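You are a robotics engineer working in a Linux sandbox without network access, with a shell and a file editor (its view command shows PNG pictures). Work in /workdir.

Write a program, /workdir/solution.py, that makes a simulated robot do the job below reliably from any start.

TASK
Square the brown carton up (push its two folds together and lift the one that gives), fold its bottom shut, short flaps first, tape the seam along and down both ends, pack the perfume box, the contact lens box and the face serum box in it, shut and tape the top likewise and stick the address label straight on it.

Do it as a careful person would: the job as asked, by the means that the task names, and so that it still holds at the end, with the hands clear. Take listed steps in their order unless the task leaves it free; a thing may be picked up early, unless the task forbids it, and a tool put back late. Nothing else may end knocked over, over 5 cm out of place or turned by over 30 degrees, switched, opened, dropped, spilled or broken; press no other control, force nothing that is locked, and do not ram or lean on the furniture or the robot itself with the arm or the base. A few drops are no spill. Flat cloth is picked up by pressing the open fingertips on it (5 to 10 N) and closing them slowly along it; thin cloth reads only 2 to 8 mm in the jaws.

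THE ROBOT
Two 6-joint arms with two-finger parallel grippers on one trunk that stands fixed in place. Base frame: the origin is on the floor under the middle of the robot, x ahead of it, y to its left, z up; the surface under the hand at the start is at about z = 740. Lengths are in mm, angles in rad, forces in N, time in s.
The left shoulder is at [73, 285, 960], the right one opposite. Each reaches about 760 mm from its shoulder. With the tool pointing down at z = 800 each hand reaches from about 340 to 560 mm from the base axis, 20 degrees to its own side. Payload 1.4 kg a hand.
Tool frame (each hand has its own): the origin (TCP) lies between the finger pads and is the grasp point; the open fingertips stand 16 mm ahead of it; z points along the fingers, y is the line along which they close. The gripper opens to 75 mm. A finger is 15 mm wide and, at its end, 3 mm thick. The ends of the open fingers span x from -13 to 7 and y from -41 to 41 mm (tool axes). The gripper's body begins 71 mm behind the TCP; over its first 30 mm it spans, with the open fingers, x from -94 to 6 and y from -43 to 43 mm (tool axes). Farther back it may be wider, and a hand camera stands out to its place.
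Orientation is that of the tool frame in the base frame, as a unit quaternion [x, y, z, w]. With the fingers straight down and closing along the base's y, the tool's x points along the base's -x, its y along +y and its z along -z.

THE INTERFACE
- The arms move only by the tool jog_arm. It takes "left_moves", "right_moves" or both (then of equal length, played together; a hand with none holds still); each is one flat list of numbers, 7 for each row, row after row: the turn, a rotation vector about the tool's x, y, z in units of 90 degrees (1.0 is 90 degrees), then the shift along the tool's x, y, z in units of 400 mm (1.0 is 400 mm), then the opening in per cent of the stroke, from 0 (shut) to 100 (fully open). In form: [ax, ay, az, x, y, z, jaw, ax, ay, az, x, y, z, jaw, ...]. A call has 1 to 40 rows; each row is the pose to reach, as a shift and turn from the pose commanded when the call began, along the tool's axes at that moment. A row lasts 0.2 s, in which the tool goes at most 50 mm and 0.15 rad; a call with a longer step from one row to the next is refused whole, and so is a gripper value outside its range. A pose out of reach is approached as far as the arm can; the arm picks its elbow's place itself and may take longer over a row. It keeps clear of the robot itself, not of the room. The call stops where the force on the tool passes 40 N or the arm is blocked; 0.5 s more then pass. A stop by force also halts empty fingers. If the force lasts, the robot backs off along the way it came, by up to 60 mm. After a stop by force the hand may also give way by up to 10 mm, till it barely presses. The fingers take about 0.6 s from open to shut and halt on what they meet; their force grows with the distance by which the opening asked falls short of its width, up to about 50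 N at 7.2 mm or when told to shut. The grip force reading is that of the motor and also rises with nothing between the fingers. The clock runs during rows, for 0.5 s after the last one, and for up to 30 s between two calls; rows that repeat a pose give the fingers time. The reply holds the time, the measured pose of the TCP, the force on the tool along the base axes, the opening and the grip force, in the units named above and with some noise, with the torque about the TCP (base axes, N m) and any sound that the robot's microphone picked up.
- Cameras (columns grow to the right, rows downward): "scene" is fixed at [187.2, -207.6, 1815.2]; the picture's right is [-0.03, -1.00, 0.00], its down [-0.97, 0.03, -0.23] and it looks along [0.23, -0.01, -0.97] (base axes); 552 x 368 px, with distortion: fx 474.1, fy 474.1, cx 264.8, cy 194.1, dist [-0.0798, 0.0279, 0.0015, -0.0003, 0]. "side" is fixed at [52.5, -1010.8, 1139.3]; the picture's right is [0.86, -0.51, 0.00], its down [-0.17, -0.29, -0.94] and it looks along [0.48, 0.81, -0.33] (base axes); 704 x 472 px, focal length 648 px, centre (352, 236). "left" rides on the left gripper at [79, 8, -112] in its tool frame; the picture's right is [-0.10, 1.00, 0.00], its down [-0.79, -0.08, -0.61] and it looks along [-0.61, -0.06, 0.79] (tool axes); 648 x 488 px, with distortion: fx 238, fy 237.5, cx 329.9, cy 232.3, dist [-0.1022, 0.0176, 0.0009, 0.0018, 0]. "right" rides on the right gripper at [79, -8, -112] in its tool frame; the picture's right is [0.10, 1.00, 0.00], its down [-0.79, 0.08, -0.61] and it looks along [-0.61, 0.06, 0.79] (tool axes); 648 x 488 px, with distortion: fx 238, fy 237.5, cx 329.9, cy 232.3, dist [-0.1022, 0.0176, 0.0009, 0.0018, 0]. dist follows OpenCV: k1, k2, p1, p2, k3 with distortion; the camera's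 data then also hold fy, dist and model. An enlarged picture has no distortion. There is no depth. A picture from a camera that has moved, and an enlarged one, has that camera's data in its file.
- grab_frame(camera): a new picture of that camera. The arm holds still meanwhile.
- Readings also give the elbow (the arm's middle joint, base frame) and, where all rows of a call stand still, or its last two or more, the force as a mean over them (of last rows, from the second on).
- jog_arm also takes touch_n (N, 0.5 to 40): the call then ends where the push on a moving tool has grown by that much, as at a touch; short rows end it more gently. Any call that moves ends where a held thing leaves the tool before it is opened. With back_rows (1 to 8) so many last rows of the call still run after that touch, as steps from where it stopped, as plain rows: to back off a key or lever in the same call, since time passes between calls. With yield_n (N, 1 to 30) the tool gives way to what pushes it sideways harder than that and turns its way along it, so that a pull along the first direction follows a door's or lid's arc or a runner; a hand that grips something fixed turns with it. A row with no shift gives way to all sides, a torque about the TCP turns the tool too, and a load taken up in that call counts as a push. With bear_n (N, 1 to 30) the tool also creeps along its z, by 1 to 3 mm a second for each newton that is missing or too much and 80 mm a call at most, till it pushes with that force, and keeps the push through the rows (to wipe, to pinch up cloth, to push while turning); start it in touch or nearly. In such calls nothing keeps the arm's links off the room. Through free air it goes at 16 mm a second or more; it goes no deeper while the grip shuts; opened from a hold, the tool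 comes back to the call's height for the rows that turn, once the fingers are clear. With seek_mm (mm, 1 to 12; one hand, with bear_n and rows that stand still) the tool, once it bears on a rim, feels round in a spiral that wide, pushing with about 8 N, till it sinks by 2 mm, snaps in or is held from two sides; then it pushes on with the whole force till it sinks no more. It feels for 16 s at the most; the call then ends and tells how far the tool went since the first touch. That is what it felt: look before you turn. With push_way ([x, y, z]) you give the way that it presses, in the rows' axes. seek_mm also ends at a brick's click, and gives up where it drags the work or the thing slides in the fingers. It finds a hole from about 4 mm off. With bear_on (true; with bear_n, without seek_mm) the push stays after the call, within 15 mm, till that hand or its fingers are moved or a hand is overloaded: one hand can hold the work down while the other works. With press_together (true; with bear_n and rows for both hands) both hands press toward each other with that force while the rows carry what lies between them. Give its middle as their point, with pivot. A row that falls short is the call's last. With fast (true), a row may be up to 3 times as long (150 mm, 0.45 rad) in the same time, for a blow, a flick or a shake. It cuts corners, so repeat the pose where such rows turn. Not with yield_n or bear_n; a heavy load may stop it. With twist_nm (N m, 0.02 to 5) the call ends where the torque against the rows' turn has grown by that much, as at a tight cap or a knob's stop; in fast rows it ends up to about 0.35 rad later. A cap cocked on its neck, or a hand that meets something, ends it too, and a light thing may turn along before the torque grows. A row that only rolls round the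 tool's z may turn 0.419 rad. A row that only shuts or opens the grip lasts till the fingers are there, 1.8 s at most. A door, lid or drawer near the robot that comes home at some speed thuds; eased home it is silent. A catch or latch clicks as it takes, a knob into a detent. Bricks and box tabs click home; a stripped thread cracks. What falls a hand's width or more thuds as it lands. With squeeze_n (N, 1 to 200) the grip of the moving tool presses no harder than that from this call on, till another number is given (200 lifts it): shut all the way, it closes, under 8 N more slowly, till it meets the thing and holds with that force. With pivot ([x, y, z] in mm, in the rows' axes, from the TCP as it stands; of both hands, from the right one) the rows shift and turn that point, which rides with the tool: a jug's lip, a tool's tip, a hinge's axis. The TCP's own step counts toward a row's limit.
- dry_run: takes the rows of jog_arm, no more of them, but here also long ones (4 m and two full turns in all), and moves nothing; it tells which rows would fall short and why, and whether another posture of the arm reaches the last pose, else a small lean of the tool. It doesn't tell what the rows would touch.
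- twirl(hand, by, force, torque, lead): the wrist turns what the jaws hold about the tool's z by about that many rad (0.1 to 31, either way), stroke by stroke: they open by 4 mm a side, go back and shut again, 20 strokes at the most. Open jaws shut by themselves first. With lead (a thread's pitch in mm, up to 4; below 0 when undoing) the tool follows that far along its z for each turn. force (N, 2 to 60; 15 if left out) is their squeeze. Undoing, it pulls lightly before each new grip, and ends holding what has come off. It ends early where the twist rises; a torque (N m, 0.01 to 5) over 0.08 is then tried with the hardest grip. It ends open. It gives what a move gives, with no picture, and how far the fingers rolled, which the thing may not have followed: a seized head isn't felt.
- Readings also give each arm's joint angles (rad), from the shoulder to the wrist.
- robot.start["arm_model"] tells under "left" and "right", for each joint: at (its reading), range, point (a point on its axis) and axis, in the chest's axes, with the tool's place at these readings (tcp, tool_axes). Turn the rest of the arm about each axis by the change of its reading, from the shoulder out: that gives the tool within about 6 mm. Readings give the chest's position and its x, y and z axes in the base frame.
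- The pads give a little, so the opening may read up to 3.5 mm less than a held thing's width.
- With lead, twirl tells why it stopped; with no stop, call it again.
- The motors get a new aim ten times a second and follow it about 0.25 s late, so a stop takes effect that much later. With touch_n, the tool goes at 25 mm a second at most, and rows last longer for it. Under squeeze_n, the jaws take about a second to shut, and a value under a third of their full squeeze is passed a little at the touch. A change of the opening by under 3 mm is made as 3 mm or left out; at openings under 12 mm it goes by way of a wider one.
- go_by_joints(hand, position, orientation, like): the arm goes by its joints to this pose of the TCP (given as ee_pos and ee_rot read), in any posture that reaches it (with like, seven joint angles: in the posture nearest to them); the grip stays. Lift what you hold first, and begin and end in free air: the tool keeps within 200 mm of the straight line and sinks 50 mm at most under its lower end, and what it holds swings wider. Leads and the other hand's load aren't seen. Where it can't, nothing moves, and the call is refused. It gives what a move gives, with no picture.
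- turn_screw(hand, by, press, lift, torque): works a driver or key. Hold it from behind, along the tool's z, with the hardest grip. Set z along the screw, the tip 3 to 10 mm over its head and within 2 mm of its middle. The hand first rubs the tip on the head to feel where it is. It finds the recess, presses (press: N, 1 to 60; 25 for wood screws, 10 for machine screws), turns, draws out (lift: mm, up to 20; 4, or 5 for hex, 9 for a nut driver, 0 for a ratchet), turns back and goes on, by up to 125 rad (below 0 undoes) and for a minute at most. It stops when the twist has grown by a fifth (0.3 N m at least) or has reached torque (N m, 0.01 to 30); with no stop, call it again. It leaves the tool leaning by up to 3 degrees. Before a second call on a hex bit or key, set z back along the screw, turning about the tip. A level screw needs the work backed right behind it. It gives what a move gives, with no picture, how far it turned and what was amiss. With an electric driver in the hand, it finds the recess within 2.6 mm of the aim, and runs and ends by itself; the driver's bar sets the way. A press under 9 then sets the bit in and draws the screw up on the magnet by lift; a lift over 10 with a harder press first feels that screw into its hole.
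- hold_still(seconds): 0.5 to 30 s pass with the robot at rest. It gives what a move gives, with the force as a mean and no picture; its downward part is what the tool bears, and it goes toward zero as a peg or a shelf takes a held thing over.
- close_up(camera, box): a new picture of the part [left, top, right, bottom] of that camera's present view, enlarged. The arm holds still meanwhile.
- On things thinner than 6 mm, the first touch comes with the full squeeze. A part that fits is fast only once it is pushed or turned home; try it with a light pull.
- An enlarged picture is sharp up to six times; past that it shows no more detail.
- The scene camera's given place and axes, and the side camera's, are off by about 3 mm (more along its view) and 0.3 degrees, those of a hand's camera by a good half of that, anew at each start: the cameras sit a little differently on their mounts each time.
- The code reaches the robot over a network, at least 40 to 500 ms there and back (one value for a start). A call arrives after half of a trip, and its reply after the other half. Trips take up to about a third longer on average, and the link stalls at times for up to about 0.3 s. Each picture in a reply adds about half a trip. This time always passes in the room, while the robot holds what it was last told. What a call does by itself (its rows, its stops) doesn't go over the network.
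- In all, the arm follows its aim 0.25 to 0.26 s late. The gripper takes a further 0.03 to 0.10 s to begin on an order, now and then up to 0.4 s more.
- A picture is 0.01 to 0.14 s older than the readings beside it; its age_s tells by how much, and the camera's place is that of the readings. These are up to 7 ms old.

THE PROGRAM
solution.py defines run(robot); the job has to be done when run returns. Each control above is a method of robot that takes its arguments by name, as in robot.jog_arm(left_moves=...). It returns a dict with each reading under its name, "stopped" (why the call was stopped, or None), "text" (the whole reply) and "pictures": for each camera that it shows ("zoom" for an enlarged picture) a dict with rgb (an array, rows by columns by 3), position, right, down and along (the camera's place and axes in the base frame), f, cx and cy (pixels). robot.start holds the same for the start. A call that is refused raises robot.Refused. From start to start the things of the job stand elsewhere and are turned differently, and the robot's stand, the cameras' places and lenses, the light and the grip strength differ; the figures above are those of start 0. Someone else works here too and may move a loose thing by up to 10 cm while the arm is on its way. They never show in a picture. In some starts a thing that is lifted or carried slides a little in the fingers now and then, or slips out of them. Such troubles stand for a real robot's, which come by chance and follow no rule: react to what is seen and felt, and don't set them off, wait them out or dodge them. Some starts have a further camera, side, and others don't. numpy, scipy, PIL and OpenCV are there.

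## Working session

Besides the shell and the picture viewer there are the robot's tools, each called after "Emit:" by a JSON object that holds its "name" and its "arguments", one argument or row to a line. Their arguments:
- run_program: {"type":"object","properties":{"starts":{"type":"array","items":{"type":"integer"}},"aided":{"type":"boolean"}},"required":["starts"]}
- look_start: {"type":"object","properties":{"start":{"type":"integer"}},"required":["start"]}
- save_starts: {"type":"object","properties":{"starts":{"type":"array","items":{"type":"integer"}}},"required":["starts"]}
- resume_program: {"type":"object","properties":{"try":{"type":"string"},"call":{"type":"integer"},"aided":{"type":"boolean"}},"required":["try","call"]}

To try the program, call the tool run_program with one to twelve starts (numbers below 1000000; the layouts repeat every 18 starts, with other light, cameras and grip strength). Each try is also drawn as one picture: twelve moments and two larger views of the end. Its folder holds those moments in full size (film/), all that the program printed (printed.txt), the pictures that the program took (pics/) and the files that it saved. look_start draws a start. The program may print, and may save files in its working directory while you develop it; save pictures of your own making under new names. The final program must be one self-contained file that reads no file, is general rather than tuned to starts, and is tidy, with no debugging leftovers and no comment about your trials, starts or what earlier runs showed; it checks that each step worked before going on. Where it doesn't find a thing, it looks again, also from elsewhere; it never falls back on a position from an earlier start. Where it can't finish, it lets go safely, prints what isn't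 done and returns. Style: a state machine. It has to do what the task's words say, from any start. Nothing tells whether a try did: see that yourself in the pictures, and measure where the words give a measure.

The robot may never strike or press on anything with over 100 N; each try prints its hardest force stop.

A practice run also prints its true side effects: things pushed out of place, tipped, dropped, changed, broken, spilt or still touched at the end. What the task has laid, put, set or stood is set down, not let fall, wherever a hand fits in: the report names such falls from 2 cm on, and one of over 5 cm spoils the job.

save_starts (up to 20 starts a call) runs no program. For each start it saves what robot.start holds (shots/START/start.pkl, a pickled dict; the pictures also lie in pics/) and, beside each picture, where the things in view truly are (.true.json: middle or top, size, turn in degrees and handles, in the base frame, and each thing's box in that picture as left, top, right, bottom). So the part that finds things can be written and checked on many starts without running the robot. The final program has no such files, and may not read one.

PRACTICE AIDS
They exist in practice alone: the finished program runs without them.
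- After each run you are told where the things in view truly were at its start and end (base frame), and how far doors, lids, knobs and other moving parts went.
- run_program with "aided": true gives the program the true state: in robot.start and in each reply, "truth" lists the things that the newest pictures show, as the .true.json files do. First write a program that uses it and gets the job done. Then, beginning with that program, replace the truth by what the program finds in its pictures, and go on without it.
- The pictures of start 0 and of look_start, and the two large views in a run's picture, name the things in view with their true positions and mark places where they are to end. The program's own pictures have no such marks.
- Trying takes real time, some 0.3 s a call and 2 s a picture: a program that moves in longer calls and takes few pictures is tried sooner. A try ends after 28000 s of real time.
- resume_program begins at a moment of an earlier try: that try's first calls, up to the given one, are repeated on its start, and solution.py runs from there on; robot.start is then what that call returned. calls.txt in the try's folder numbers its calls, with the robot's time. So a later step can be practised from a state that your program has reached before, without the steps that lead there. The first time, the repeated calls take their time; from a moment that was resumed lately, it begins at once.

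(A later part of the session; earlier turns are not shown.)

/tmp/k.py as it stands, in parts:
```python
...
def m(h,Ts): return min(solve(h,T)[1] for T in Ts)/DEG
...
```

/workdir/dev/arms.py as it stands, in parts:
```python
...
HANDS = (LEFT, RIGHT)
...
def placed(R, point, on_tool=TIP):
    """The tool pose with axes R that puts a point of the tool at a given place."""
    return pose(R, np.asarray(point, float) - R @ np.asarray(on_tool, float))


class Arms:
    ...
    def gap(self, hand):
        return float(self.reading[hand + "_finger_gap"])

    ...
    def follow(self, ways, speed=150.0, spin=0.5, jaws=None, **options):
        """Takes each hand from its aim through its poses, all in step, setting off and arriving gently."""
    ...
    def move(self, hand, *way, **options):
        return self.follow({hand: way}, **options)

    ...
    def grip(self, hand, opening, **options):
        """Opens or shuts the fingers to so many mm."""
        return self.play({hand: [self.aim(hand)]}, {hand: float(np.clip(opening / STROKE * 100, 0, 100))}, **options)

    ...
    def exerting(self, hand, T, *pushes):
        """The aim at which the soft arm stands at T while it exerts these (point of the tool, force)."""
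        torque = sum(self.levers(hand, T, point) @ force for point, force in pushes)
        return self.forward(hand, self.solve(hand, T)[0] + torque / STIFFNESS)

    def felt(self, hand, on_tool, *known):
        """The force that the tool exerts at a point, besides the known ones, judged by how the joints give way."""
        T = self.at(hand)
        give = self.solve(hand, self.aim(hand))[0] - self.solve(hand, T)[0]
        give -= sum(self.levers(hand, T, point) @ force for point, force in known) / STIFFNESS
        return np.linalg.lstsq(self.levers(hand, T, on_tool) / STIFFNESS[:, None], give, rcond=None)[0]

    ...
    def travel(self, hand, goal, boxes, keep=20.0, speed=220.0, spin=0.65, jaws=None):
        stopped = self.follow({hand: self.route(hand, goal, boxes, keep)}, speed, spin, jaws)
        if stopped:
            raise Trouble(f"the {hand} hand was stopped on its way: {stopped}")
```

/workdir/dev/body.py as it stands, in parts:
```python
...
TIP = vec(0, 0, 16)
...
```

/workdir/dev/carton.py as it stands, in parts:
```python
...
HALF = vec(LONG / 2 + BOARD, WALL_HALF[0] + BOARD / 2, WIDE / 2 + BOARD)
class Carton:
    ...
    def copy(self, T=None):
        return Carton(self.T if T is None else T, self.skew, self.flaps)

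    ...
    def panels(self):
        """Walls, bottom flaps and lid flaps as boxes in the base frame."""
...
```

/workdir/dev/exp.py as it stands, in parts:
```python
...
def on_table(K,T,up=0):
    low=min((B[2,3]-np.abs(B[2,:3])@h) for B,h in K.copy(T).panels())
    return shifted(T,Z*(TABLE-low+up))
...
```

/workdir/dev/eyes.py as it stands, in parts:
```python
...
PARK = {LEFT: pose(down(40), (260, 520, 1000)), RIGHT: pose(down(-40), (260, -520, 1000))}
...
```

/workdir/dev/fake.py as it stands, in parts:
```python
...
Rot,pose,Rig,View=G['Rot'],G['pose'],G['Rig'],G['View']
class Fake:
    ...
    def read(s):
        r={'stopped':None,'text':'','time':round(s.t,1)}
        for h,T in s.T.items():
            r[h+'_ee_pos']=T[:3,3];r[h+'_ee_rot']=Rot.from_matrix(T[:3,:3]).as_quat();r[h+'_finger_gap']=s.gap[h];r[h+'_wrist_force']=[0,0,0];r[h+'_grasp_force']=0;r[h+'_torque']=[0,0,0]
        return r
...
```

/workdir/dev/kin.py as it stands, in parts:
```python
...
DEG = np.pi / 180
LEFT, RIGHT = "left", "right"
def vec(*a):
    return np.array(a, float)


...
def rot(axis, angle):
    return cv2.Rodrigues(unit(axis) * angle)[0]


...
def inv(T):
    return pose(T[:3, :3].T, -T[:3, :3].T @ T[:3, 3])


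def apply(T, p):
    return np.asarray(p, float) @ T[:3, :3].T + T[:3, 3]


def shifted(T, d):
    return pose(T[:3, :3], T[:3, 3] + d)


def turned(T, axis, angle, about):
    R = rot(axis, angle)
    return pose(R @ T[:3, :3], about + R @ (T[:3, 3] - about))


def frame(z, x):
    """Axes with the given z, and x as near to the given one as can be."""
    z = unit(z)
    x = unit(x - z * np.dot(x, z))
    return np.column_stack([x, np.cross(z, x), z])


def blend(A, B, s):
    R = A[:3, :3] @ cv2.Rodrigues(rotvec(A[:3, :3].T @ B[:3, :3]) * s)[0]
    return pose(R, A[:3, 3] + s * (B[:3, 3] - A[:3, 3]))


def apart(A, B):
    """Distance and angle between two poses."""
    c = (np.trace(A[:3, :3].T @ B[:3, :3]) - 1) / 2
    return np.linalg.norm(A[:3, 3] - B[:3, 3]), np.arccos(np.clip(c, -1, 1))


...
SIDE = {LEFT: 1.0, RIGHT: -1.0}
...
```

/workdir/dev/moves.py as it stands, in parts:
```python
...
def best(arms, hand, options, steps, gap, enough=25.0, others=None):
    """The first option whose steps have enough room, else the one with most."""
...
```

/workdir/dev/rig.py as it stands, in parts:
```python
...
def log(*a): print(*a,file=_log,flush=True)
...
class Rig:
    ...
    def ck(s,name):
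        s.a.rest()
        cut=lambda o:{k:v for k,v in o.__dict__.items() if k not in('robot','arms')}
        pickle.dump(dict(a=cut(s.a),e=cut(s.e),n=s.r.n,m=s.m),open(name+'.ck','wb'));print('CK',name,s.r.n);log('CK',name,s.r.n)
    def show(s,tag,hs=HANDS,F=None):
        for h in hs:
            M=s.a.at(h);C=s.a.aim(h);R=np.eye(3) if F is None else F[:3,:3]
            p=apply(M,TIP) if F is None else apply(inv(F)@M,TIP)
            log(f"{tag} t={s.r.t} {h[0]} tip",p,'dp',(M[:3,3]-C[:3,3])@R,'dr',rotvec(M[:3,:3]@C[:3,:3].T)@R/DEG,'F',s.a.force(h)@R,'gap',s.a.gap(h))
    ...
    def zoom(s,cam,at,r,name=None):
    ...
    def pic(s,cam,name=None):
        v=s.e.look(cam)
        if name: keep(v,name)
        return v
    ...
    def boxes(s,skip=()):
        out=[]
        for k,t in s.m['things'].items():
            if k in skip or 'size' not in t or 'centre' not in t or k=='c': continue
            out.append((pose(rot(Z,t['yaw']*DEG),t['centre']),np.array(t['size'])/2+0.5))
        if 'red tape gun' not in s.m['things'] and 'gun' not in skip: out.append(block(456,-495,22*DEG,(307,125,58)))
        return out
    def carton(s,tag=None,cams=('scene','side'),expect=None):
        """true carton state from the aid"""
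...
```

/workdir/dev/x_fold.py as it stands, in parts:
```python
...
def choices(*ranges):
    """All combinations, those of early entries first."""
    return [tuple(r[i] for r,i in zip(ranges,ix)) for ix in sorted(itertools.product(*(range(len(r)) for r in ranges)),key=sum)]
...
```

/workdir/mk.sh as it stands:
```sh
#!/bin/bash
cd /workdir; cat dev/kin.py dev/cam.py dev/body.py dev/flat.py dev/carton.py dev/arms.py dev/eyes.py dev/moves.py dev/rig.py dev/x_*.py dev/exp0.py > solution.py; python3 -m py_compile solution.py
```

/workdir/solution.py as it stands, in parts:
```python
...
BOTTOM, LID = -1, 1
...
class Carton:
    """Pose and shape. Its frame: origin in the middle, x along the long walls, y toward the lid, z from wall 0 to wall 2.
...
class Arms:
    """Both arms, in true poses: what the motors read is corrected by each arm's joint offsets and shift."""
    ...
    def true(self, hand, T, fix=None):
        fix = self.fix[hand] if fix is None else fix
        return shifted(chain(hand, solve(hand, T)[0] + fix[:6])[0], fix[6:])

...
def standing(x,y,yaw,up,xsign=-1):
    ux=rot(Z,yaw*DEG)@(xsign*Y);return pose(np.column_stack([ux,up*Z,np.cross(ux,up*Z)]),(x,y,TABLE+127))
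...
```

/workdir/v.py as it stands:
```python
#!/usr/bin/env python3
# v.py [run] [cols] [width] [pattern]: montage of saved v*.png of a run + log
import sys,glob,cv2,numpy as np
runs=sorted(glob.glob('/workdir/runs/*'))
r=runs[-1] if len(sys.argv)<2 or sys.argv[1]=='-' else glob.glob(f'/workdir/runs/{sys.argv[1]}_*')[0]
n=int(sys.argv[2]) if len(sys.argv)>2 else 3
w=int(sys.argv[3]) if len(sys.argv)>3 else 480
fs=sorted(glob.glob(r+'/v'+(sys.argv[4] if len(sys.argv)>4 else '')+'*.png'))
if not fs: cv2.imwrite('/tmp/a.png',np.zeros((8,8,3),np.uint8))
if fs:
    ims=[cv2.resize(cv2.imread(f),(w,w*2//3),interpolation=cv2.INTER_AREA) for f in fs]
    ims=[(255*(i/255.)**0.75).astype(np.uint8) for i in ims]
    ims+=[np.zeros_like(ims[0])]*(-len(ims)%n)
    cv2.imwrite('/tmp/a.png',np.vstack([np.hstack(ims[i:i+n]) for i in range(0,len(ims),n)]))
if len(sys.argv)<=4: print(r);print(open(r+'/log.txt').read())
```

View /workdir/runs/045_start8/film/11_552s.png

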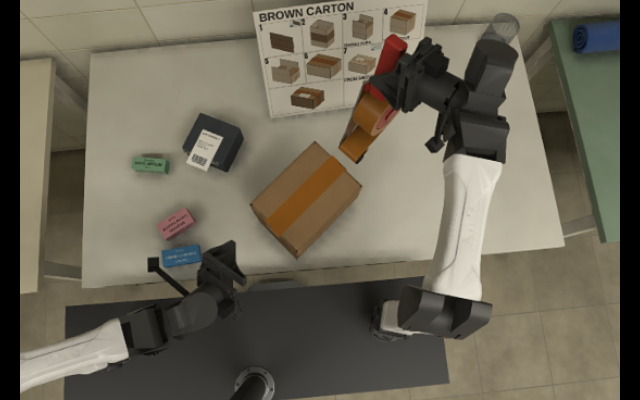

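```bash
cd /workdir; cat > dev/x_turn.py <<'EOF'
def put_gun(g,G,boxes):
    a=g.a;h=RIGHT;H=g.m['H'];T=G@H;w=(apply(inv(H),(30,0,26)),4*Z)
    a.travel(h,a.exerting(h,shifted(T,50*Z),w),boxes,keep=15);a.move(h,a.exerting(h,shifted(T,6*Z),w),speed=60);g.show('above',[h]);a.move(h,T,speed=20);g.show('down',[h])
    a.grip(h,50);a.load[h]=None;a.move(h,shifted(T,70*Z),speed=60)
def prod(K,h,p,lean,way,spin):
    """closed tip at p (carton frame) on the hand's own short wall"""
    left=K.T[:3,0]*np.sign(K.T[1,0]);own=SIDE[h]*left;far=np.cross(left,Z)
    d=own*np.cos(way*DEG)-far*np.sin(way*DEG)
    R=frame(-Z*np.cos(lean*DEG)-d*np.sin(lean*DEG),np.cross(Z,d)*SIDE[h])@rot(Z,spin*DEG*SIDE[h])
    return R,own
def clamp(g,K,boxes,lean,spin,f=6,up=30):
    a=g.a;ch={}
    def at(h,o,gap,dz=0):
        R,own=prod(K,h,None,*o);return placed(R,K.T[:3,3]+own*(HALF[0]+gap+3)+(up+dz)*Z,(-1.5,0,16))
    for h in HANDS:
        o,v=best(a,h,choices((lean,),(0,15,-15,30,-30),spin),lambda o:[(at(h,o,20),boxes+K.panels(),[]),(at(h,o,0,40),boxes,[])],0,15);log('clamp',h,o,v);ch[h]=o
        a.grip(h,0,squeeze_n=200);a.travel(h,at(h,ch[h],20),boxes+K.panels(),keep=12)
    push=lambda dz,f:{h:[a.exerting(h,at(h,ch[h],0,dz),(TIP,-f*prod(K,h,None,*ch[h])[1]))] for h in HANDS}
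    a.follow(push(0,0),30);a.follow(push(0,f),30);g.show('squeezed');g.carton('squeezed');log([a.felt(h,TIP) for h in HANDS])
    a.follow(push(30,f),30);g.show('lifted');N=g.carton('lifted');g.pic('side','lifted')
    a.follow(push(0,f),30);a.follow(push(0,0),30);a.follow({h:[at(h,ch[h],25)] for h in HANDS},50)
    return g.carton('back')
EOF
cat > dev/exp0.py <<'EOF'
def run(robot):
    g=Rig(robot,('045','m'));a=g.a;K=g.carton('start');boxes=g.boxes(('gun',))
    G=pose(rot(Z,22*DEG),(456,-495,740))
    put_gun(g,G,boxes+K.panels());boxes=g.boxes();a.travel(RIGHT,PARK[RIGHT],boxes+K.panels());K=g.carton('free');log(getattr(g,'seen',{}).get('red tape gun'));g.ck('n')
    K=clamp(g,K,boxes,45,(0,180))
    K=clamp(g,K,boxes,45,(90,-90))
EOF
./mk.sh && python3 dev/fake.py
```

```text
None
clamp left (45, 0, 0) 15
clamp right (45, 30, 0) -8.78748379926475

cpu 0.2 sim 23Traceback (most recent call last):
  File "/workdir/dev/fake.py", line 34, in <module>
    try: G['run'](F)
         ~~~~~~~~^^^
  File "solution.py", line 1183, in run
    K=clamp(g,K,boxes,45,(0,180))
  File "solution.py", line 1173, in clamp
    a.grip(h,0,squeeze_n=200);a.travel(h,at(h,ch[h],20),boxes+K.panels(),keep=12)
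                              ~~~~~~~~^^^^^^^^^^^^^^^^^^^^^^^^^^^^^^^^^^^^^^^^^^^
  File "solution.py", line 679, in travel
    stopped = self.follow({hand: self.route(hand, goal, boxes, keep)}, speed, spin, jaws)
                                 ~~~~~~~~~~^^^^^^^^^^^^^^^^^^^^^^^^^
  File "solution.py", line 636, in route
    raise Trouble(f"the {hand} hand can't reach that far")
sol_.Trouble: the right hand can't reach that far
```

```bash
cd /workdir; cat > dev/lab.py <<'EOF'
"""offline: all modules, ideal arms"""
import os,sys,types,numpy as np
os.makedirs('/tmp/fake',exist_ok=True);_d=os.getcwd();os.chdir('/tmp/fake')
_src=open('/workdir/solution.py').read()
exec(compile(_src,'solution.py','exec'),globals());os.chdir(_d)
import pickle,json,glob
class _R: start=pickle.load(open('/workdir/shots/8/start.pkl','rb'))
a=Arms(_R())
def truth(i):
    T={}
    for f in glob.glob(f'/workdir/shots/{i}/pics/*.true.json'):
        for t in json.load(open(f))['things']: T[t['name']]=t
    return T
EOF
cat > /tmp/t1.py <<'EOF'
exec(open('/workdir/dev/lab.py').read())
for yaw in(40,20,0):
  for x,y in((365,-149),(330,-100),(380,-40),(330,0)):
    K=Carton(standing(x,y,yaw,-1));K.flaps[BOTTOM][:]=np.pi/2
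    out=[]
    for h in HANDS:
        def at(o,gap,dz=0):
            R,own=prod(K,h,None,*o);return placed(R,K.T[:3,3]+own*(HALF[0]+gap+3)+(30+dz)*Z,(-1.5,0,16))
        o,v=best(a,h,choices((45,35,55,25,65),(0,15,-15,30,-30,45,60),(0,180,90,-90,45,-45,135,-135)),lambda o:[(at(o,20),K.panels(),[]),(at(o,0,40),[],[])],0,15)
        out+=[o,round(v)]
    print(yaw,x,y,out)
EOF
python3 /tmp/t1.py
```

```text
40 365 -149 [(45, 0, 0), 15, (45, 45, 0), 15]
40 330 -100 [(45, 0, 0), 15, (45, 30, 0), 15]
40 380 -40 [(45, 0, 0), 15, (45, 30, 0), 15]
40 330 0 [(45, 0, 0), 15, (45, 15, 90), 15]
20 365 -149 [(45, 0, 0), 15, (35, 15, 0), 15]
20 330 -100 [(45, 0, 0), 15, (45, 15, 0), 15]
20 380 -40 [(45, 0, 0), 15, (45, 15, 0), 15]
20 330 0 [(45, 0, 0), 15, (45, 0, 0), 15]
0 365 -149 [(45, 0, 0), 15, (45, 0, 0), 15]
0 330 -100 [(45, 0, 0), 15, (45, 0, 0), 15]
0 380 -40 [(45, 0, 0), 15, (45, 0, 0), 15]
0 330 0 [(45, 0, 0), 15, (45, 0, 0), 15]
```

```bash
cd /workdir; sed -i 's/choices((lean,),(0,15,-15,30,-30),spin)/choices((lean,),(0,15,-15,30,-30,45,60),spin)/' dev/x_turn.py; sed -i 's/(90,-90))/(90,-90,60,-60))/' dev/exp0.py; ./mk.sh && python3 dev/fake.py
```

```text
None
clamp left (45, 0, 0) 15
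clamp right (45, 45, 0) 15
[array([ 0., -0., -0.]), array([ 0., -0.,  0.])]
clamp left (45, 0, 90) 15
clamp right (45, 45, 90) 15
[array([-0.,  0.,  0.]), array([ 0.,  0., -0.])]

cpu 0.3 sim 53
```

Emit:
{"name": "resume_program", "arguments": {
  "try": "045_start8",
  "call": 437,
  "aided": true
}}

```text
start 8: the program ran to its end; ended at 616 s after 45 calls; force stops 0; side effects: none; picture: runs/046_start8/film.png
truly, at the start (base frame, mm): brown carton middle [340.0, -108.0, 742.0], turned -79.0 degrees; perfume box middle [357.0, 194.0, 758.0], turned 119.0 degrees; brown carton inside top [296.0, -117.0, 818.0], turned -79.0 degrees; contact lens box middle [272.0, 184.0, 753.0], turned 95.0 degrees; face serum box middle [526.0, 264.0, 757.0], turned -100.0 degrees; address label middle [535.0, 101.0, 815.0], turned -118.0 degrees; brown carton left wall middle [334.0, -79.0, 748.0], turned to 2.0 degrees (shut 90.0, open 0.0); brown carton left bottom flap middle [251.0, -96.0, 748.0], turned to 0.0 degrees (shut 90.0, open 0.0); brown carton front bottom flap middle [253.0, -126.0, 742.0], turned to 0.0 degrees (shut 90.0, open 0.0); brown carton left top flap middle [417.0, -62.0, 748.0], turned to 0.0 degrees (shut 90.0, open 0.0); brown carton back wall middle [370.0, -255.0, 751.0], turned to 178.0 degrees (shut 90.0, open 0.0); brown carton front top flap middle [427.0, -91.0, 742.0], turned to 0.0 degrees (shut 90.0, open 0.0); brown carton back bottom flap middle [283.0, -273.0, 751.0], turned to 0.0 degrees (shut 90.0, open 0.0); brown carton right wall middle [376.0, -285.0, 744.0], turned to 2.0 degrees (shut 90.0, open 0.0); brown carton right bottom flap middle [293.0, -302.0, 744.0], turned to -0.0 degrees (shut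 90.0, open 0.0); brown carton back top flap middle [457.0, -238.0, 751.0], turned to 0.0 degrees (shut 90.0, open 0.0)
truly, at the end (base frame, mm): brown carton middle [302.0, -192.0, 866.0], turned -46.0 degrees; perfume box middle [357.0, 194.0, 758.0], turned 119.0 degrees; brown carton inside top [357.0, -139.0, 911.0], turned -46.0 degrees; contact lens box middle [272.0, 184.0, 753.0], turned 95.0 degrees; face serum box middle [526.0, 264.0, 757.0], turned -100.0 degrees; address label middle [535.0, 101.0, 815.0], turned -118.0 degrees; brown carton left wall middle [284.0, -63.0, 866.0], turned to 88.6 degrees (shut 90.0, open 0.0); brown carton right wall middle [433.0, -217.0, 866.0], turned to 88.6 degrees (shut 90.0, open 0.0); brown carton right bottom flap middle [407.0, -189.0, 913.0], turned to 90.0 degrees (shut 90.0, open 0.0); brown carton left bottom flap middle [310.0, -91.0, 913.0], turned to 90.0 degrees (shut 90.0, open 0.0); brown carton left top flap middle [284.0, -63.0, 781.0], turned to -0.1 degrees (shut 90.0, open 0.0); brown carton right top flap middle [432.0, -217.0, 781.0], turned to 0.1 degrees (shut 90.0, open 0.0); brown carton front bottom flap middle [329.0, -166.0, 917.0], turned to 90.2 degrees (shut 90.0, open 0.0); brown carton back bottom flap middle [387.0, -114.0, 917.0], turned to 90.3 degrees (shut 90.0, open 0.0); brown carton back wall middle [415.0, -88.0, 866.0], turned to 91.4 degrees (shut 90.0, open 0.0); brown carton front top flap middle [305.0, -189.0, 778.0], turned to 7.3 degrees (shut 90.0, open 0.0)
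truly, parts that move: brown carton left wall turns from 90 (shut) to 0 (open) degrees: 2 at the start, 2 to 88.8 on the way, 88.6 at the end; brown carton left bottom flap turns from 90 (shut) to 0 (open) degrees: 0 at the start, 0 to 90.5 on the way, 90 at the end; brown carton front bottom flap turns from 90 (shut) to 0 (open) degrees: 0 at the start, 0 to 90.4 on the way, 90.2 at the end; brown carton left top flap turns from 90 (shut) to 0 (open) degrees: 0 at the start, -0.1 to 0 on the way, -0.1 at the end; brown carton back wall turns from 90 (shut) to 0 (open) degrees: 178 at the start, 91.2 to 178 on the way, 91.4 at the end; brown carton front top flap turns from 90 (shut) to 0 (open) degrees: 0 at the start, 0 to 9 on the way, 7.3 at the end; brown carton back bottom flap turns from 90 (shut) to 0 (open) degrees: 0 at the start, 0 to 90.4 on the way, 90.3 at the end; brown carton right wall turns from 90 (shut) to 0 (open) degrees: 2 at the start, 2 to 88.8 on the way, 88.6 at the end
CK n 448
```

```bash
cd /workdir; ./v.py - 2 600
```

```text
/workdir/runs/046_start8
start t=0 at [ 364.4 -149.6  865.7] x [ 66 -75   0] y [   0    0 -100] skew 89 B [90 91 90 90] L [ 9  0 -9  0] e1 rt
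above t=560.0 r tip [ 415.8 -534.   770.3] dp [-8.7 -1.1 -5.2] dr [-1.1  3.1  0.1] F [-1.   0.2 -1.7] gap 21.8
down t=562.3 r tip [ 406.7 -534.5  752.3] dp [-2.3 -2.1  0.7] dr [-0.7  0.8  0.2] F [-1.   0.6  2.9] gap 21.8
free t=570.4 at [ 364.4 -149.6  865.7] x [ 66 -75   0] y [   0    0 -100] skew 89 B [90 91 90 90] L [ 9  0 -9  0] e1 rt
{'name': 'red tape gun', 'centre': [452.0, -491.0, 769.0], 'size': [307.0, 125.0, 58.0], 'yaw': 22.0, 'tilt': 0, 'foot_top_z': [740.0, 798.0], 'handles': [[372.0, -542.0, 769.0]]}
CK n 448
clamp left (45, 0, 0) 15
clamp right (45, 45, 0) 15
squeezed t=585.9 l tip [291.9 -66.5 900.2] dp [-14.9  12.2 -19.6] dr [ 4.8  2.8 -1.5] F [-7.6  7.8 -2.5] gap 0.0
squeezed t=585.9 r tip [ 436. -228.  893.] dp [ 14.9 -11.4  -8.5] dr [-3.1 -5.   0.4] F [ 3.  -5.9  2.4] gap 0.0
squeezed t=585.9 at [ 361.6 -142.6  866.1] x [ 67 -74   0] y [   0    0 -100] skew 89 B [90 90 90 90] L [ 8  0 -8  0] e1 
[array([ 4.9, -8.2, -2.3]), array([-4.5,  2.2,  2.2])]
lifted t=588.3 l tip [292.  -66.6 930.2] dp [-13.9  11.  -18.2] dr [ 4.3  2.5 -1.6] F [-2.3  2.9 -2.3] gap 0.0
lifted t=588.3 r tip [ 438.3 -227.3  920.6] dp [ 16.2 -10.5 -11.6] dr [-3.2 -5.2  0.6] F [ 4.8 -5.  -3.3] gap 0.0
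lifted t=588.3 at [ 362.7 -142.5  894.4] x [ 68 -73  -1] y [  -1    1 -100] skew 89 B [90 90 90 90] L [ 8  0 -8  0] e1 
back t=594.4 at [ 361.9 -143.5  866. ] x [ 67 -75   0] y [   0    0 -100] skew 89 B [90 90 90 90] L [ 8  0 -8  0] e1 bt
clamp left (45, 0, 90) 15
clamp right (45, 45, 90) 15
squeezed t=607.0 l tip [288.7 -59.3 900.9] dp [-13.5  17.2 -16.7] dr [ 5.3  3.  -0.3] F [-4.5  4.5  1.5] gap 0.0
squeezed t=607.0 r tip [ 436.7 -221.1  893.3] dp [ 21.1 -13.   -3.7] dr [-3.6 -5.9  0.3] F [ 4.7 -5.7  2.9] gap 0.0
squeezed t=607.0 at [ 361.4 -138.2  866.3] x [ 68 -73   0] y [   0    0 -100] skew 89 B [90 90 90 90] L [ 7  0 -8  0] e1 bt
[array([ 5.7, -7.8, -3.3]), array([-5.4,  2.3,  2.4])]
lifted t=609.4 l tip [287.9 -58.3 927.6] dp [-13.5  17.  -18.6] dr [ 5.2  2.9 -0.4] F [-4.4  5.  -3.4] gap 0.0
lifted t=609.4 r tip [ 437.4 -220.2  920.6] dp [ 20.8 -12.   -7.1] dr [-3.6 -5.7  0.5] F [ 3.2 -4.9 -3.3] gap 0.0
lifted t=609.4 at [ 361.4 -139.9  887.8] x [ 71 -70   5] y [   4   -3 -100] skew 89 B [90 90 90 90] L [ 7  0 -8  0] e1 bt
back t=615.4 at [ 358.3 -140.   866.2] x [ 69 -72   0] y [   0    0 -100] skew 89 B [90 90 90 90] L [ 7  0 -8  0] e1 bt
```

View /tmp/a.png

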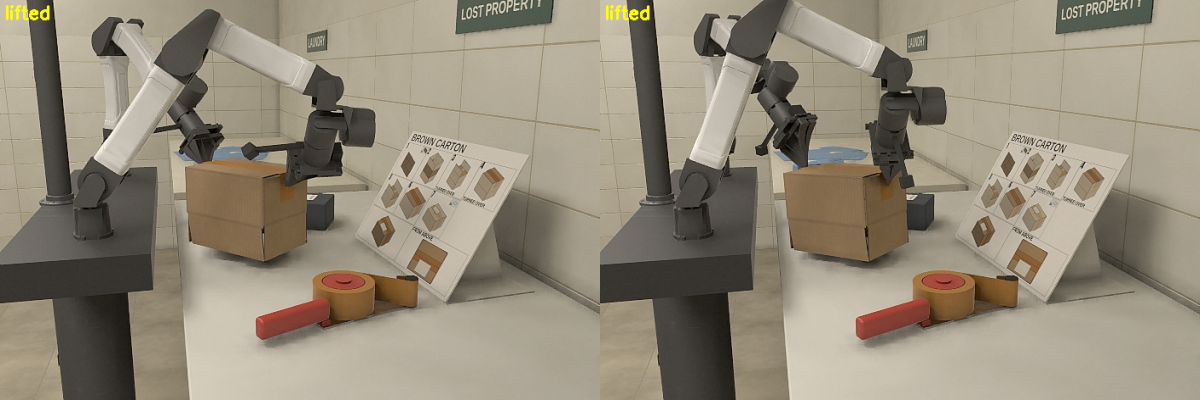

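```bash
cd /workdir
cat > /tmp/t2.py <<'EOF'
exec(open('/workdir/dev/lab.py').read())
def seq(K,way):
    left=K.T[:3,0]*np.sign(K.T[1,0]);c=K.T[:3,3];out=[]
    for t in (0,0.01,30,60,90,120,150,179.99,180):
        N=K.copy(turned(K.T,left,way*t*DEG,c));N.T=on_table(N,N.T,0 if t in(0,180) else 15);out.append((way*t,N))
    return left,out
def lefthand(N,left,t,o,gap=0):
    lean,phi0,sx=o
    R=rot(left,(phi0+t)*DEG)@frame(-Z*np.cos(lean*DEG)-left*np.sin(lean*DEG),sx*Z)
    return placed(R,N.T[:3,3]+left*(HALF[0]+gap),(5 if sx<0 else -8,0,16))
for yaw in(60,40,20,0):
  for x,y in((365,-149),(400,-149),(440,-149),(400,-230),(440,-230),(400,-70),(440,-70)):
    K=Carton(standing(x,y,yaw,-1));K.flaps[BOTTOM][:]=np.pi/2
    res=[]
    for way in(1,-1):
        left,S=seq(K,way)
        steps=lambda o:[(lefthand(S[0][1],left,0,o,20),K.panels(),[])]+[(lefthand(N,left,t,o),[],N.panels()) for t,N in S]+[(lefthand(S[-1][1],left,S[-1][0],o,20),[],[])]
        o,v=best(a,LEFT,choices((60,50,70,80,90,45),[-way*p for p in(90,100,110,120,130,80)],(1,-1)),steps,55,30)
        res+=[o,round(v)]
    print(yaw,x,y,res)
EOF
python3 /tmp/t2.py
```

```text
60 365 -149 [(60, -90, -1), -79, (80, 110, -1), -78]
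60 400 -149 [(80, -100, -1), -66, (45, 100, -1), -64]
60 440 -149 [(50, -90, -1), -43, (45, 100, -1), -47]
60 400 -230 [(60, -90, -1), -40, (70, 120, -1), -54]
60 440 -230 [(80, -80, -1), -35, (60, 110, -1), -40]
60 400 -70 [(50, -90, -1), -82, (50, 90, -1), -81]
60 440 -70 [(50, -90, -1), -63, (50, 90, -1), -65]
40 365 -149 [(45, -90, -1), -40, (45, 100, -1), -75]
40 400 -149 [(45, -90, -1), -40, (45, 100, -1), -58]
40 440 -149 [(50, -90, -1), -40, (80, 100, -1), -46]
40 400 -230 [(50, -80, -1), -33, (45, 110, -1), -48]
40 440 -230 [(60, -80, -1), -25, (90, 130, -1), -25]
40 400 -70 [(45, -90, -1), -40, (50, 100, -1), -80]
40 440 -70 [(45, -90, -1), -40, (45, 90, -1), -56]
20 365 -149 [(50, -90, -1), -40, (70, 110, -1), -63]
20 400 -149 [(70, -80, -1), -39, (70, 110, -1), -48]
20 440 -149 [(70, -80, -1), -24, (70, 110, -1), -35]
20 400 -230 [(70, -80, -1), -17, (80, 120, -1), -26]
20 440 -230 [(80, -80, -1), -9, (70, 110, -1), -9]
20 400 -70 [(70, -80, -1), -73, (80, 130, -1), -79]
20 440 -70 [(70, -80, -1), -52, (80, 120, -1), -62]
0 365 -149 [(90, -80, -1), -34, (80, 120, -1), -44]
0 400 -149 [(90, -80, -1), -21, (90, 130, -1), -31]
0 440 -149 [(90, -80, -1), -8, (90, 120, -1), -18]
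0 400 -230 [(90, -80, -1), -8, (80, 110, -1), -13]
0 440 -230 [(80, -90, -1), -1, (90, 110, -1), -5]
0 400 -70 [(90, -80, -1), -32, (90, 130, -1), -42]
0 440 -70 [(90, -80, -1), -15, (90, 130, -1), -24]
```

```bash
cd /workdir; cat > /tmp/t2.py <<'EOF'
exec(open('/workdir/dev/lab.py').read())
def seq(K,way):
    left=K.T[:3,0]*np.sign(K.T[1,0]);c=K.T[:3,3];out=[]
    for t in (0,0.01,22,45,67,89.99,90):
        N=K.copy(turned(K.T,left,way*t*DEG,c));N.T=on_table(N,N.T,0 if t in(0,90) else 12);out.append((way*t,N))
    return left,out
def hand(h,N,left,t,o,gap=0):
    lean,phi0,sx=o;own=left*SIDE[h]
    R=rot(left,(phi0+t)*DEG)@frame(-Z*np.cos(lean*DEG)-own*np.sin(lean*DEG),sx*Z)
    return placed(R,N.T[:3,3]+own*(HALF[0]+gap),(5 if sx<0 else -8,0,16))
for h,yaws in((LEFT,(40,20,0,-20)),(RIGHT,(0,-20))):
 for yaw in yaws:
  for x,y in((365,-149),(420,-149),(380,-70),(440,-70)):
    res=[]
    for way in(1,-1):
      K=Carton(standing(x,y,yaw,-1));K.flaps[BOTTOM][:]=np.pi/2
      for st in(0,1):
        left,S=seq(K,way)
        steps=lambda o:[(hand(h,S[0][1],left,0,o,20),K.panels(),[])]+[(hand(h,N,left,t,o),[],N.panels()) for t,N in S]+[(hand(h,S[-1][1],left,S[-1][0],o,20),[],[])]
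        o,v=best(a,h,choices((60,50,70,45),[-way*p for p in(45,60,30,75,15,90,0)],(-1,1)),steps,55,20)
        res+=[o,round(v)];K=S[-1][1]
    print(h[0],yaw,x,y,*res)
EOF
python3 /tmp/t2.py
```

```text
l 40 365 -149 (60, -60, -1) -3 (60, -45, -1) -3 (60, 45, -1) -3 (60, 60, -1) -3
l 40 420 -149 (70, -60, -1) 13 (70, -45, -1) 5 (70, 60, -1) 13 (60, 60, -1) 2
l 40 380 -70 (60, -45, -1) 4 (60, -30, -1) 4 (60, 60, -1) 4 (60, 60, -1) 2
l 40 440 -70 (70, -45, -1) 13 (60, -30, -1) 4 (70, 60, -1) 12 (60, 60, -1) 2
l 20 365 -149 (70, -30, -1) 13 (70, -30, -1) 13 (70, 60, -1) 13 (60, 75, -1) 2
l 20 420 -149 (70, -30, -1) 13 (70, -30, -1) 13 (70, 60, -1) 13 (70, 60, -1) 4
l 20 380 -70 (70, -15, -1) 13 (70, -15, -1) 8 (70, 75, -1) 13 (60, 75, -1) 2
l 20 440 -70 (70, -30, -1) 13 (70, -30, -1) 13 (70, 60, -1) 13 (70, 60, -1) 4
l 0 365 -149 (70, -45, -1) 13 (70, -30, -1) 13 (70, 45, -1) 13 (70, 45, -1) 5
l 0 420 -149 (70, -45, -1) 13 (70, -30, -1) 13 (70, 45, -1) 13 (70, 45, -1) 9
l 0 380 -70 (70, -45, -1) 13 (70, -30, -1) 13 (70, 45, -1) 13 (70, 45, -1) 9
l 0 440 -70 (70, -45, -1) 13 (45, -60, 1) 12 (70, 45, -1) 13 (45, 30, 1) 12
l -20 365 -149 (60, -60, 1) 14 (50, -75, 1) 12 (70, 15, 1) 16 (50, 15, 1) 9
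l -20 420 -149 (60, -90, 1) 14 (60, -90, 1) 3 (70, 0, 1) 16 (60, 15, 1) 4
l -20 380 -70 (60, -75, 1) 14 (50, -75, 1) 12 (60, 15, 1) 14 (50, 15, 1) 9
l -20 440 -70 (60, -90, 1) 14 (60, -90, 1) 3 (60, 0, 1) 10 (60, 0, 1) -1
r 0 365 -149 (50, -75, 1) 12 (50, -75, 1) 12 (50, 15, 1) 12 (45, 30, 1) 12
r 0 420 -149 (50, -75, 1) 12 (50, -75, 1) 12 (45, 15, 1) 12 (45, 15, 1) 12
r 0 380 -70 (60, -60, 1) 14 (45, -60, 1) 12 (60, 30, 1) 14 (45, 30, 1) 12
r 0 440 -70 (60, -75, 1) 14 (45, -60, 1) 12 (60, 15, 1) 14 (50, 30, 1) 7
r -20 365 -149 (70, -30, 1) 15 (45, -30, 1) 10 (60, 45, 1) 14 (50, 60, 1) 7
r -20 420 -149 (60, -45, 1) 14 (45, -45, 1) 12 (70, 30, 1) 16 (45, 45, 1) 12
r -20 380 -70 (60, -15, 1) 11 (70, -15, -1) 4 (60, 60, 1) 8 (50, 60, 1) 4
r -20 440 -70 (70, -30, -1) 13 (70, -30, -1) 13 (70, 60, -1) 13 (45, 45, 1) 10
```

```bash
cd /workdir; python3 - <<'EOF'
s=open('dev/x_turn.py').read()
s=s[:s.index('def prod')]+'''def sides(K):
    left=K.T[:3,0]*np.sign(K.T[1,0]);return np.cross(left,Z),left
def quarter(g,K,goal,boxes,f=7):
    """turns the carton from K to goal between the open left and the shut right fingertips"""
    a=g.a;hub=vec(0,14,0);ss=(0,0,.2,.4,.6,.8,1,1)
    seq=[on_table(K,blend(K.T,goal,s),0 if n in(0,len(ss)-1) else 14) for n,s in enumerate(ss)]
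    far,left=sides(K);sgn=np.sign(K.T[1,0])
    def driver(o,n,gap=0):
        lean,phi=o;R=rot(left,phi*DEG)@frame(-Z*np.cos(lean*DEG)-left*np.sin(lean*DEG),-Z)
        return seq[n]@inv(K.T)@placed(R,apply(K.T,hub)+left*(HALF[0]+gap),(6,0,16))
    def pivot(o,n,gap=0):
        lean,w0,w1,spin=o;fr,lf=sides(K.copy(seq[n]));way=w0+(w1-w0)*ss[n];d=-lf*np.cos(way*DEG)-fr*np.sin(way*DEG)
        return placed(frame(-Z*np.cos(lean*DEG)-d*np.sin(lean*DEG),np.cross(d,Z))@rot(Z,spin*DEG),apply(seq[n],hub)-lf*(HALF[0]+gap+3),(-1.5,0,16))
    at={LEFT:driver,RIGHT:pivot};gap={LEFT:50,RIGHT:0};ch={};last=len(ss)-1
    opts={LEFT:choices((70,62,78),(-45,-30,-60,-15)),RIGHT:choices((50,42,58),(15,30,45,60),(15,30,0),(0,))}
    for h in HANDS:
        steps=lambda o:[(at[h](o,0,22),boxes+K.panels(),[])]+[(at[h](o,n),boxes,K.copy(T).panels()) for n,T in enumerate(seq)]+[(at[h](o,last,22),boxes,[])]
        ch[h],v=best(a,h,opts[h],steps,gap[h],9);log('quarter',h,ch[h],v)
    for h in HANDS:
        a.grip(h,gap[h],squeeze_n=200);a.travel(h,at[h](ch[h],0,22),boxes+K.panels(),keep=12)
    def aims(ns,f,gap=0): return {h:[a.exerting(h,at[h](ch[h],n,gap),(TIP,-f*SIDE[h]*sgn*seq[n][:3,0]+(.5*Z if 0<n<last else 0))) for n in ns] for h in HANDS}
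    a.follow(aims([0],0),40);a.follow(aims([0],f),30);g.show('squeezed');g.carton('squeezed')
    a.follow(aims([1,2,3],f),60,.4);N=g.carton('half');log('   off',apart(N.T,seq[3])[0],apart(N.T,seq[3])[1]/DEG);g.pic('side','half')
    a.follow(aims([4,5,6],f),60,.4);N=g.carton('over');log('   off',apart(N.T,seq[6])[0],apart(N.T,seq[6])[1]/DEG)
    a.follow(aims([7],f),30);g.show('down');g.carton('down');g.pic('side','down')
    a.follow(aims([7],0),30);a.follow(aims([7],0,22),50)
    return g.carton('free',expect=K.copy(seq[-1]))
def turn_over(g,K,x,y,boxes):
    far,left=sides(K);T=pose(rot(Z,-np.arctan2(far[1],far[0]))@K.T[:3,:3],(x,y,0))
    for k in(1,2):
        K=quarter(g,K,pose(rot(Y,k*np.pi/2)@T[:3,:3],T[:3,3]),boxes)
    return K
'''
open('dev/x_turn.py','w').write(s)
EOF
cat > dev/exp0.py <<'EOF'
def run(robot):
    g=Rig(robot,('046','n'));a=g.a;K=g.carton('start');boxes=g.boxes()
    K=turn_over(g,K,390,-80,boxes)
    for h in HANDS: a.travel(h,PARK[h],boxes+K.panels())
    g.carton('end');g.pic('scene','end');g.zoom('scene',K.T[:3,3]+50*Z,170,'end');g.ck('u')
EOF
./mk.sh && python3 dev/fake.py
```

```text
quarter left (70, -45) 8.152825214729681
quarter right (50, 45, 15, 0) 9
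   off 63.82890547495296 38.833557539791684
   off 77.28270401365126 97.08389384947928
quarter left (62, -45) 2.545222286986018
quarter right (50, 15, 15, 0) 9
   off 17.252027494481467 35.99999999999996
   off 23.675244683280994 89.99999999999997

cpu 0.6 sim 47
```

Emit:
{"name": "resume_program", "arguments": {
  "try": "046_start8",
  "call": 448,
  "aided": true
}}

```text
start 8: the program ran to its end; ended at 627 s after 55 calls; force stops 0; side effects: none; picture: runs/047_start8/film.png
truly, at the start (base frame, mm): brown carton middle [340.0, -108.0, 742.0], turned -79.0 degrees; perfume box middle [357.0, 194.0, 758.0], turned 119.0 degrees; brown carton inside top [296.0, -117.0, 818.0], turned -79.0 degrees; contact lens box middle [272.0, 184.0, 753.0], turned 95.0 degrees; face serum box middle [526.0, 264.0, 757.0], turned -100.0 degrees; address label middle [535.0, 101.0, 815.0], turned -118.0 degrees; brown carton left wall middle [334.0, -79.0, 748.0], turned to 2.0 degrees (shut 90.0, open 0.0); brown carton left bottom flap middle [251.0, -96.0, 748.0], turned to 0.0 degrees (shut 90.0, open 0.0); brown carton front bottom flap middle [253.0, -126.0, 742.0], turned to 0.0 degrees (shut 90.0, open 0.0); brown carton left top flap middle [417.0, -62.0, 748.0], turned to 0.0 degrees (shut 90.0, open 0.0); brown carton back wall middle [370.0, -255.0, 751.0], turned to 178.0 degrees (shut 90.0, open 0.0); brown carton front top flap middle [427.0, -91.0, 742.0], turned to 0.0 degrees (shut 90.0, open 0.0); brown carton back bottom flap middle [283.0, -273.0, 751.0], turned to 0.0 degrees (shut 90.0, open 0.0); brown carton right wall middle [376.0, -285.0, 744.0], turned to 2.0 degrees (shut 90.0, open 0.0); brown carton right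 bottom flap middle [293.0, -302.0, 744.0], turned to -0.0 degrees (shut 90.0, open 0.0); brown carton back top flap middle [457.0, -238.0, 751.0], turned to 0.0 degrees (shut 90.0, open 0.0)
truly, at the end (base frame, mm): brown carton middle [469.0, -81.0, 792.0], turned -91.0 degrees; perfume box middle [357.0, 194.0, 758.0], turned 119.0 degrees; brown carton inside top [392.0, -80.0, 748.0], turned -91.0 degrees; contact lens box middle [272.0, 184.0, 753.0], turned 95.0 degrees; face serum box middle [526.0, 264.0, 757.0], turned -100.0 degrees; address label middle [535.0, 101.0, 815.0], turned -118.0 degrees; red tape gun middle [457.0, -492.0, 769.0], turned 22.0 degrees; brown carton right top flap middle [391.0, -188.0, 877.0], turned to 0.1 degrees (shut 90.0, open 0.0); brown carton right wall middle [390.0, -188.0, 792.0], turned to 88.5 degrees (shut 90.0, open 0.0)
truly, parts that move: brown carton left wall turns from 90 (shut) to 0 (open) degrees: 2 at the start, 2 to 88.6 on the way, 88.5 at the end; brown carton left bottom flap turns from 90 (shut) to 0 (open) degrees: 0 at the start, 0 to 90.3 on the way, 90 at the end; brown carton front bottom flap turns from 90 (shut) to 0 (open) degrees: 0 at the start, 0 to 90.3 on the way, 90.2 at the end; brown carton left top flap turns from 90 (shut) to 0 (open) degrees: 0 at the start, -0.1 to 0 on the way, -0.1 at the end; brown carton back wall turns from 90 (shut) to 0 (open) degrees: 178 at the start, 91.4 to 178 on the way, 91.5 at the end; brown carton front top flap turns from 90 (shut) to 0 (open) degrees: 0 at the start, 0 to 9 on the way, 7.2 at the end; brown carton back bottom flap turns from 90 (shut) to 0 (open) degrees: 0 at the start, 0 to 90.3 on the way, 90.3 at the end; brown carton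 right wall turns from 90 (shut) to 0 (open) degrees: 2 at the start, 2 to 88.6 on the way, 88.5 at the end
CK u 503
```

```bash
cd /workdir; ./v.py - 3 480
```

```text
/workdir/runs/047_start8
start t=0 at [ 364.4 -149.6  865.7] x [ 66 -75   0] y [   0    0 -100] skew 89 B [90 91 90 90] L [ 9  0 -9  0] e1 rt
quarter left (70, -45) 8.152825214729681
quarter right (50, 45, 15, 0) 9
squeezed t=583.0 l tip [293.4 -73.9 861.7] dp [ -0.   14.5 -10.2] dr [ 3.9 -0.5  2.9] F [-11.4  12.4   0.2] gap 49.8
squeezed t=583.0 r tip [ 444.  -231.2  846.4] dp [ 25.1 -16.  -11.6] dr [-3.9 -8.7  0.1] F [ 11.1 -13.4   4.1] gap 0.0
squeezed t=583.0 at [ 369.7 -147.4  866.3] x [ 68 -73   0] y [   0    0 -100] skew 89 B [90 90 90 90] L [ 7  0 -9  0] e1 bt
half t=586.4 at [ 352.3 -126.1  884. ] x [ 40 -89 -22] y [ 22 -15  97] skew 89 B [90 90 90 90] L [ 7  0 -9  0] e1 bt
   off 44.52111448528849 152.0670884595097
over t=590.6 at [366.5 -83.5 821.3] x [-13 -99 -10] y [  4 -11  99] skew 89 B [90 90 90 90] L [ 7  0 -7  0] e1 
   off 32.842070003664716 92.92403871676669
down t=592.4 l tip [377.   20.4 838.9] dp [ 1.3  6.7 -3.7] dr [2.8 0.5 1.5] F [-5.1 10.2  2.4] gap 50.1
down t=592.4 r tip [ 371.3 -194.5  820.5] dp [  3.8 -19.5 -19.4] dr [-8.4 -2.3 -0. ] F [ -1.6 -13.6  -0.5] gap 0.0
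down t=592.4 at [366.7 -83.7 806.1] x [-12 -99  -9] y [  5 -10  99] skew 89 B [90 90 90 90] L [ 7  0 -7  0] e1 
free t=596.0 at [370.8 -84.3 792.2] x [-10 -99   0] y [  0   0 100] skew 89 B [90 90 90 90] L [ 7  0 -7  0] e1 
quarter left (78, -45) 4.10884491908151
quarter right (50, 15, 15, 0) 9
squeezed t=606.9 l tip [381.2  19.5 813.9] dp [16.1  9.9 -3.1] dr [ 1.4 -0.6  5.1] F [-2.4 21.9  5.7] gap 50.1
squeezed t=606.9 r tip [ 357.3 -193.3  805.4] dp [  4.5 -13.8 -11.6] dr [-5.2 -1.2 -1.2] F [ -0.2 -20.6   4.5] gap 0.0
squeezed t=606.9 at [373.2 -86.  792.2] x [-13 -99   0] y [  0   0 100] skew 89 B [90 90 90 90] L [ 7  0 -7  0] e1 ft
half t=608.7 at [379.6 -86.8 802.5] x [  -6 -100   -4] y [  0  -4 100] skew 89 B [90 90 90 90] L [ 7  0 -7  0] e1 ft
   off 5.806237859542949 2.1263456185642147
over t=610.2 at [390.5 -84.7 802.4] x [   0 -100   -5] y [  0  -5 100] skew 89 B [90 90 90 90] L [ 7  0 -7  0] e0 ft
   off 6.107219116530407 2.9320906138161775
down t=612.0 l tip [388.7  23.2 813.8] dp [13.3  9.8 -4. ] dr [ 1.5 -0.   5.2] F [-1.1 19.5  5.7] gap 50.1
down t=612.0 r tip [ 389.1 -191.6  803.3] dp [  7.7 -17.7 -13.2] dr [-6.5 -2.4 -0.8] F [  1.4 -18.2   5. ] gap 0.0
down t=612.0 at [393.  -82.8 792.2] x [  -2 -100    0] y [  0   0 100] skew 89 B [90 90 90 90] L [ 7  0 -7  0] e1 ft
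free t=615.7 at [391.6 -81.6 792.2] x [  -1 -100    0] y [  0   0 100] skew 88 B [90 90 90 90] L [ 7  0 -7  0] e1 ft
end t=624.8 at [392.3 -81.1 792.5] x [  -2 -100    0] y [  1   0 100] skew 88 B [90 90 90 90] L [ 7  0 -7  0] e0 fb rb bb lb ft bt lt
CK u 503
```

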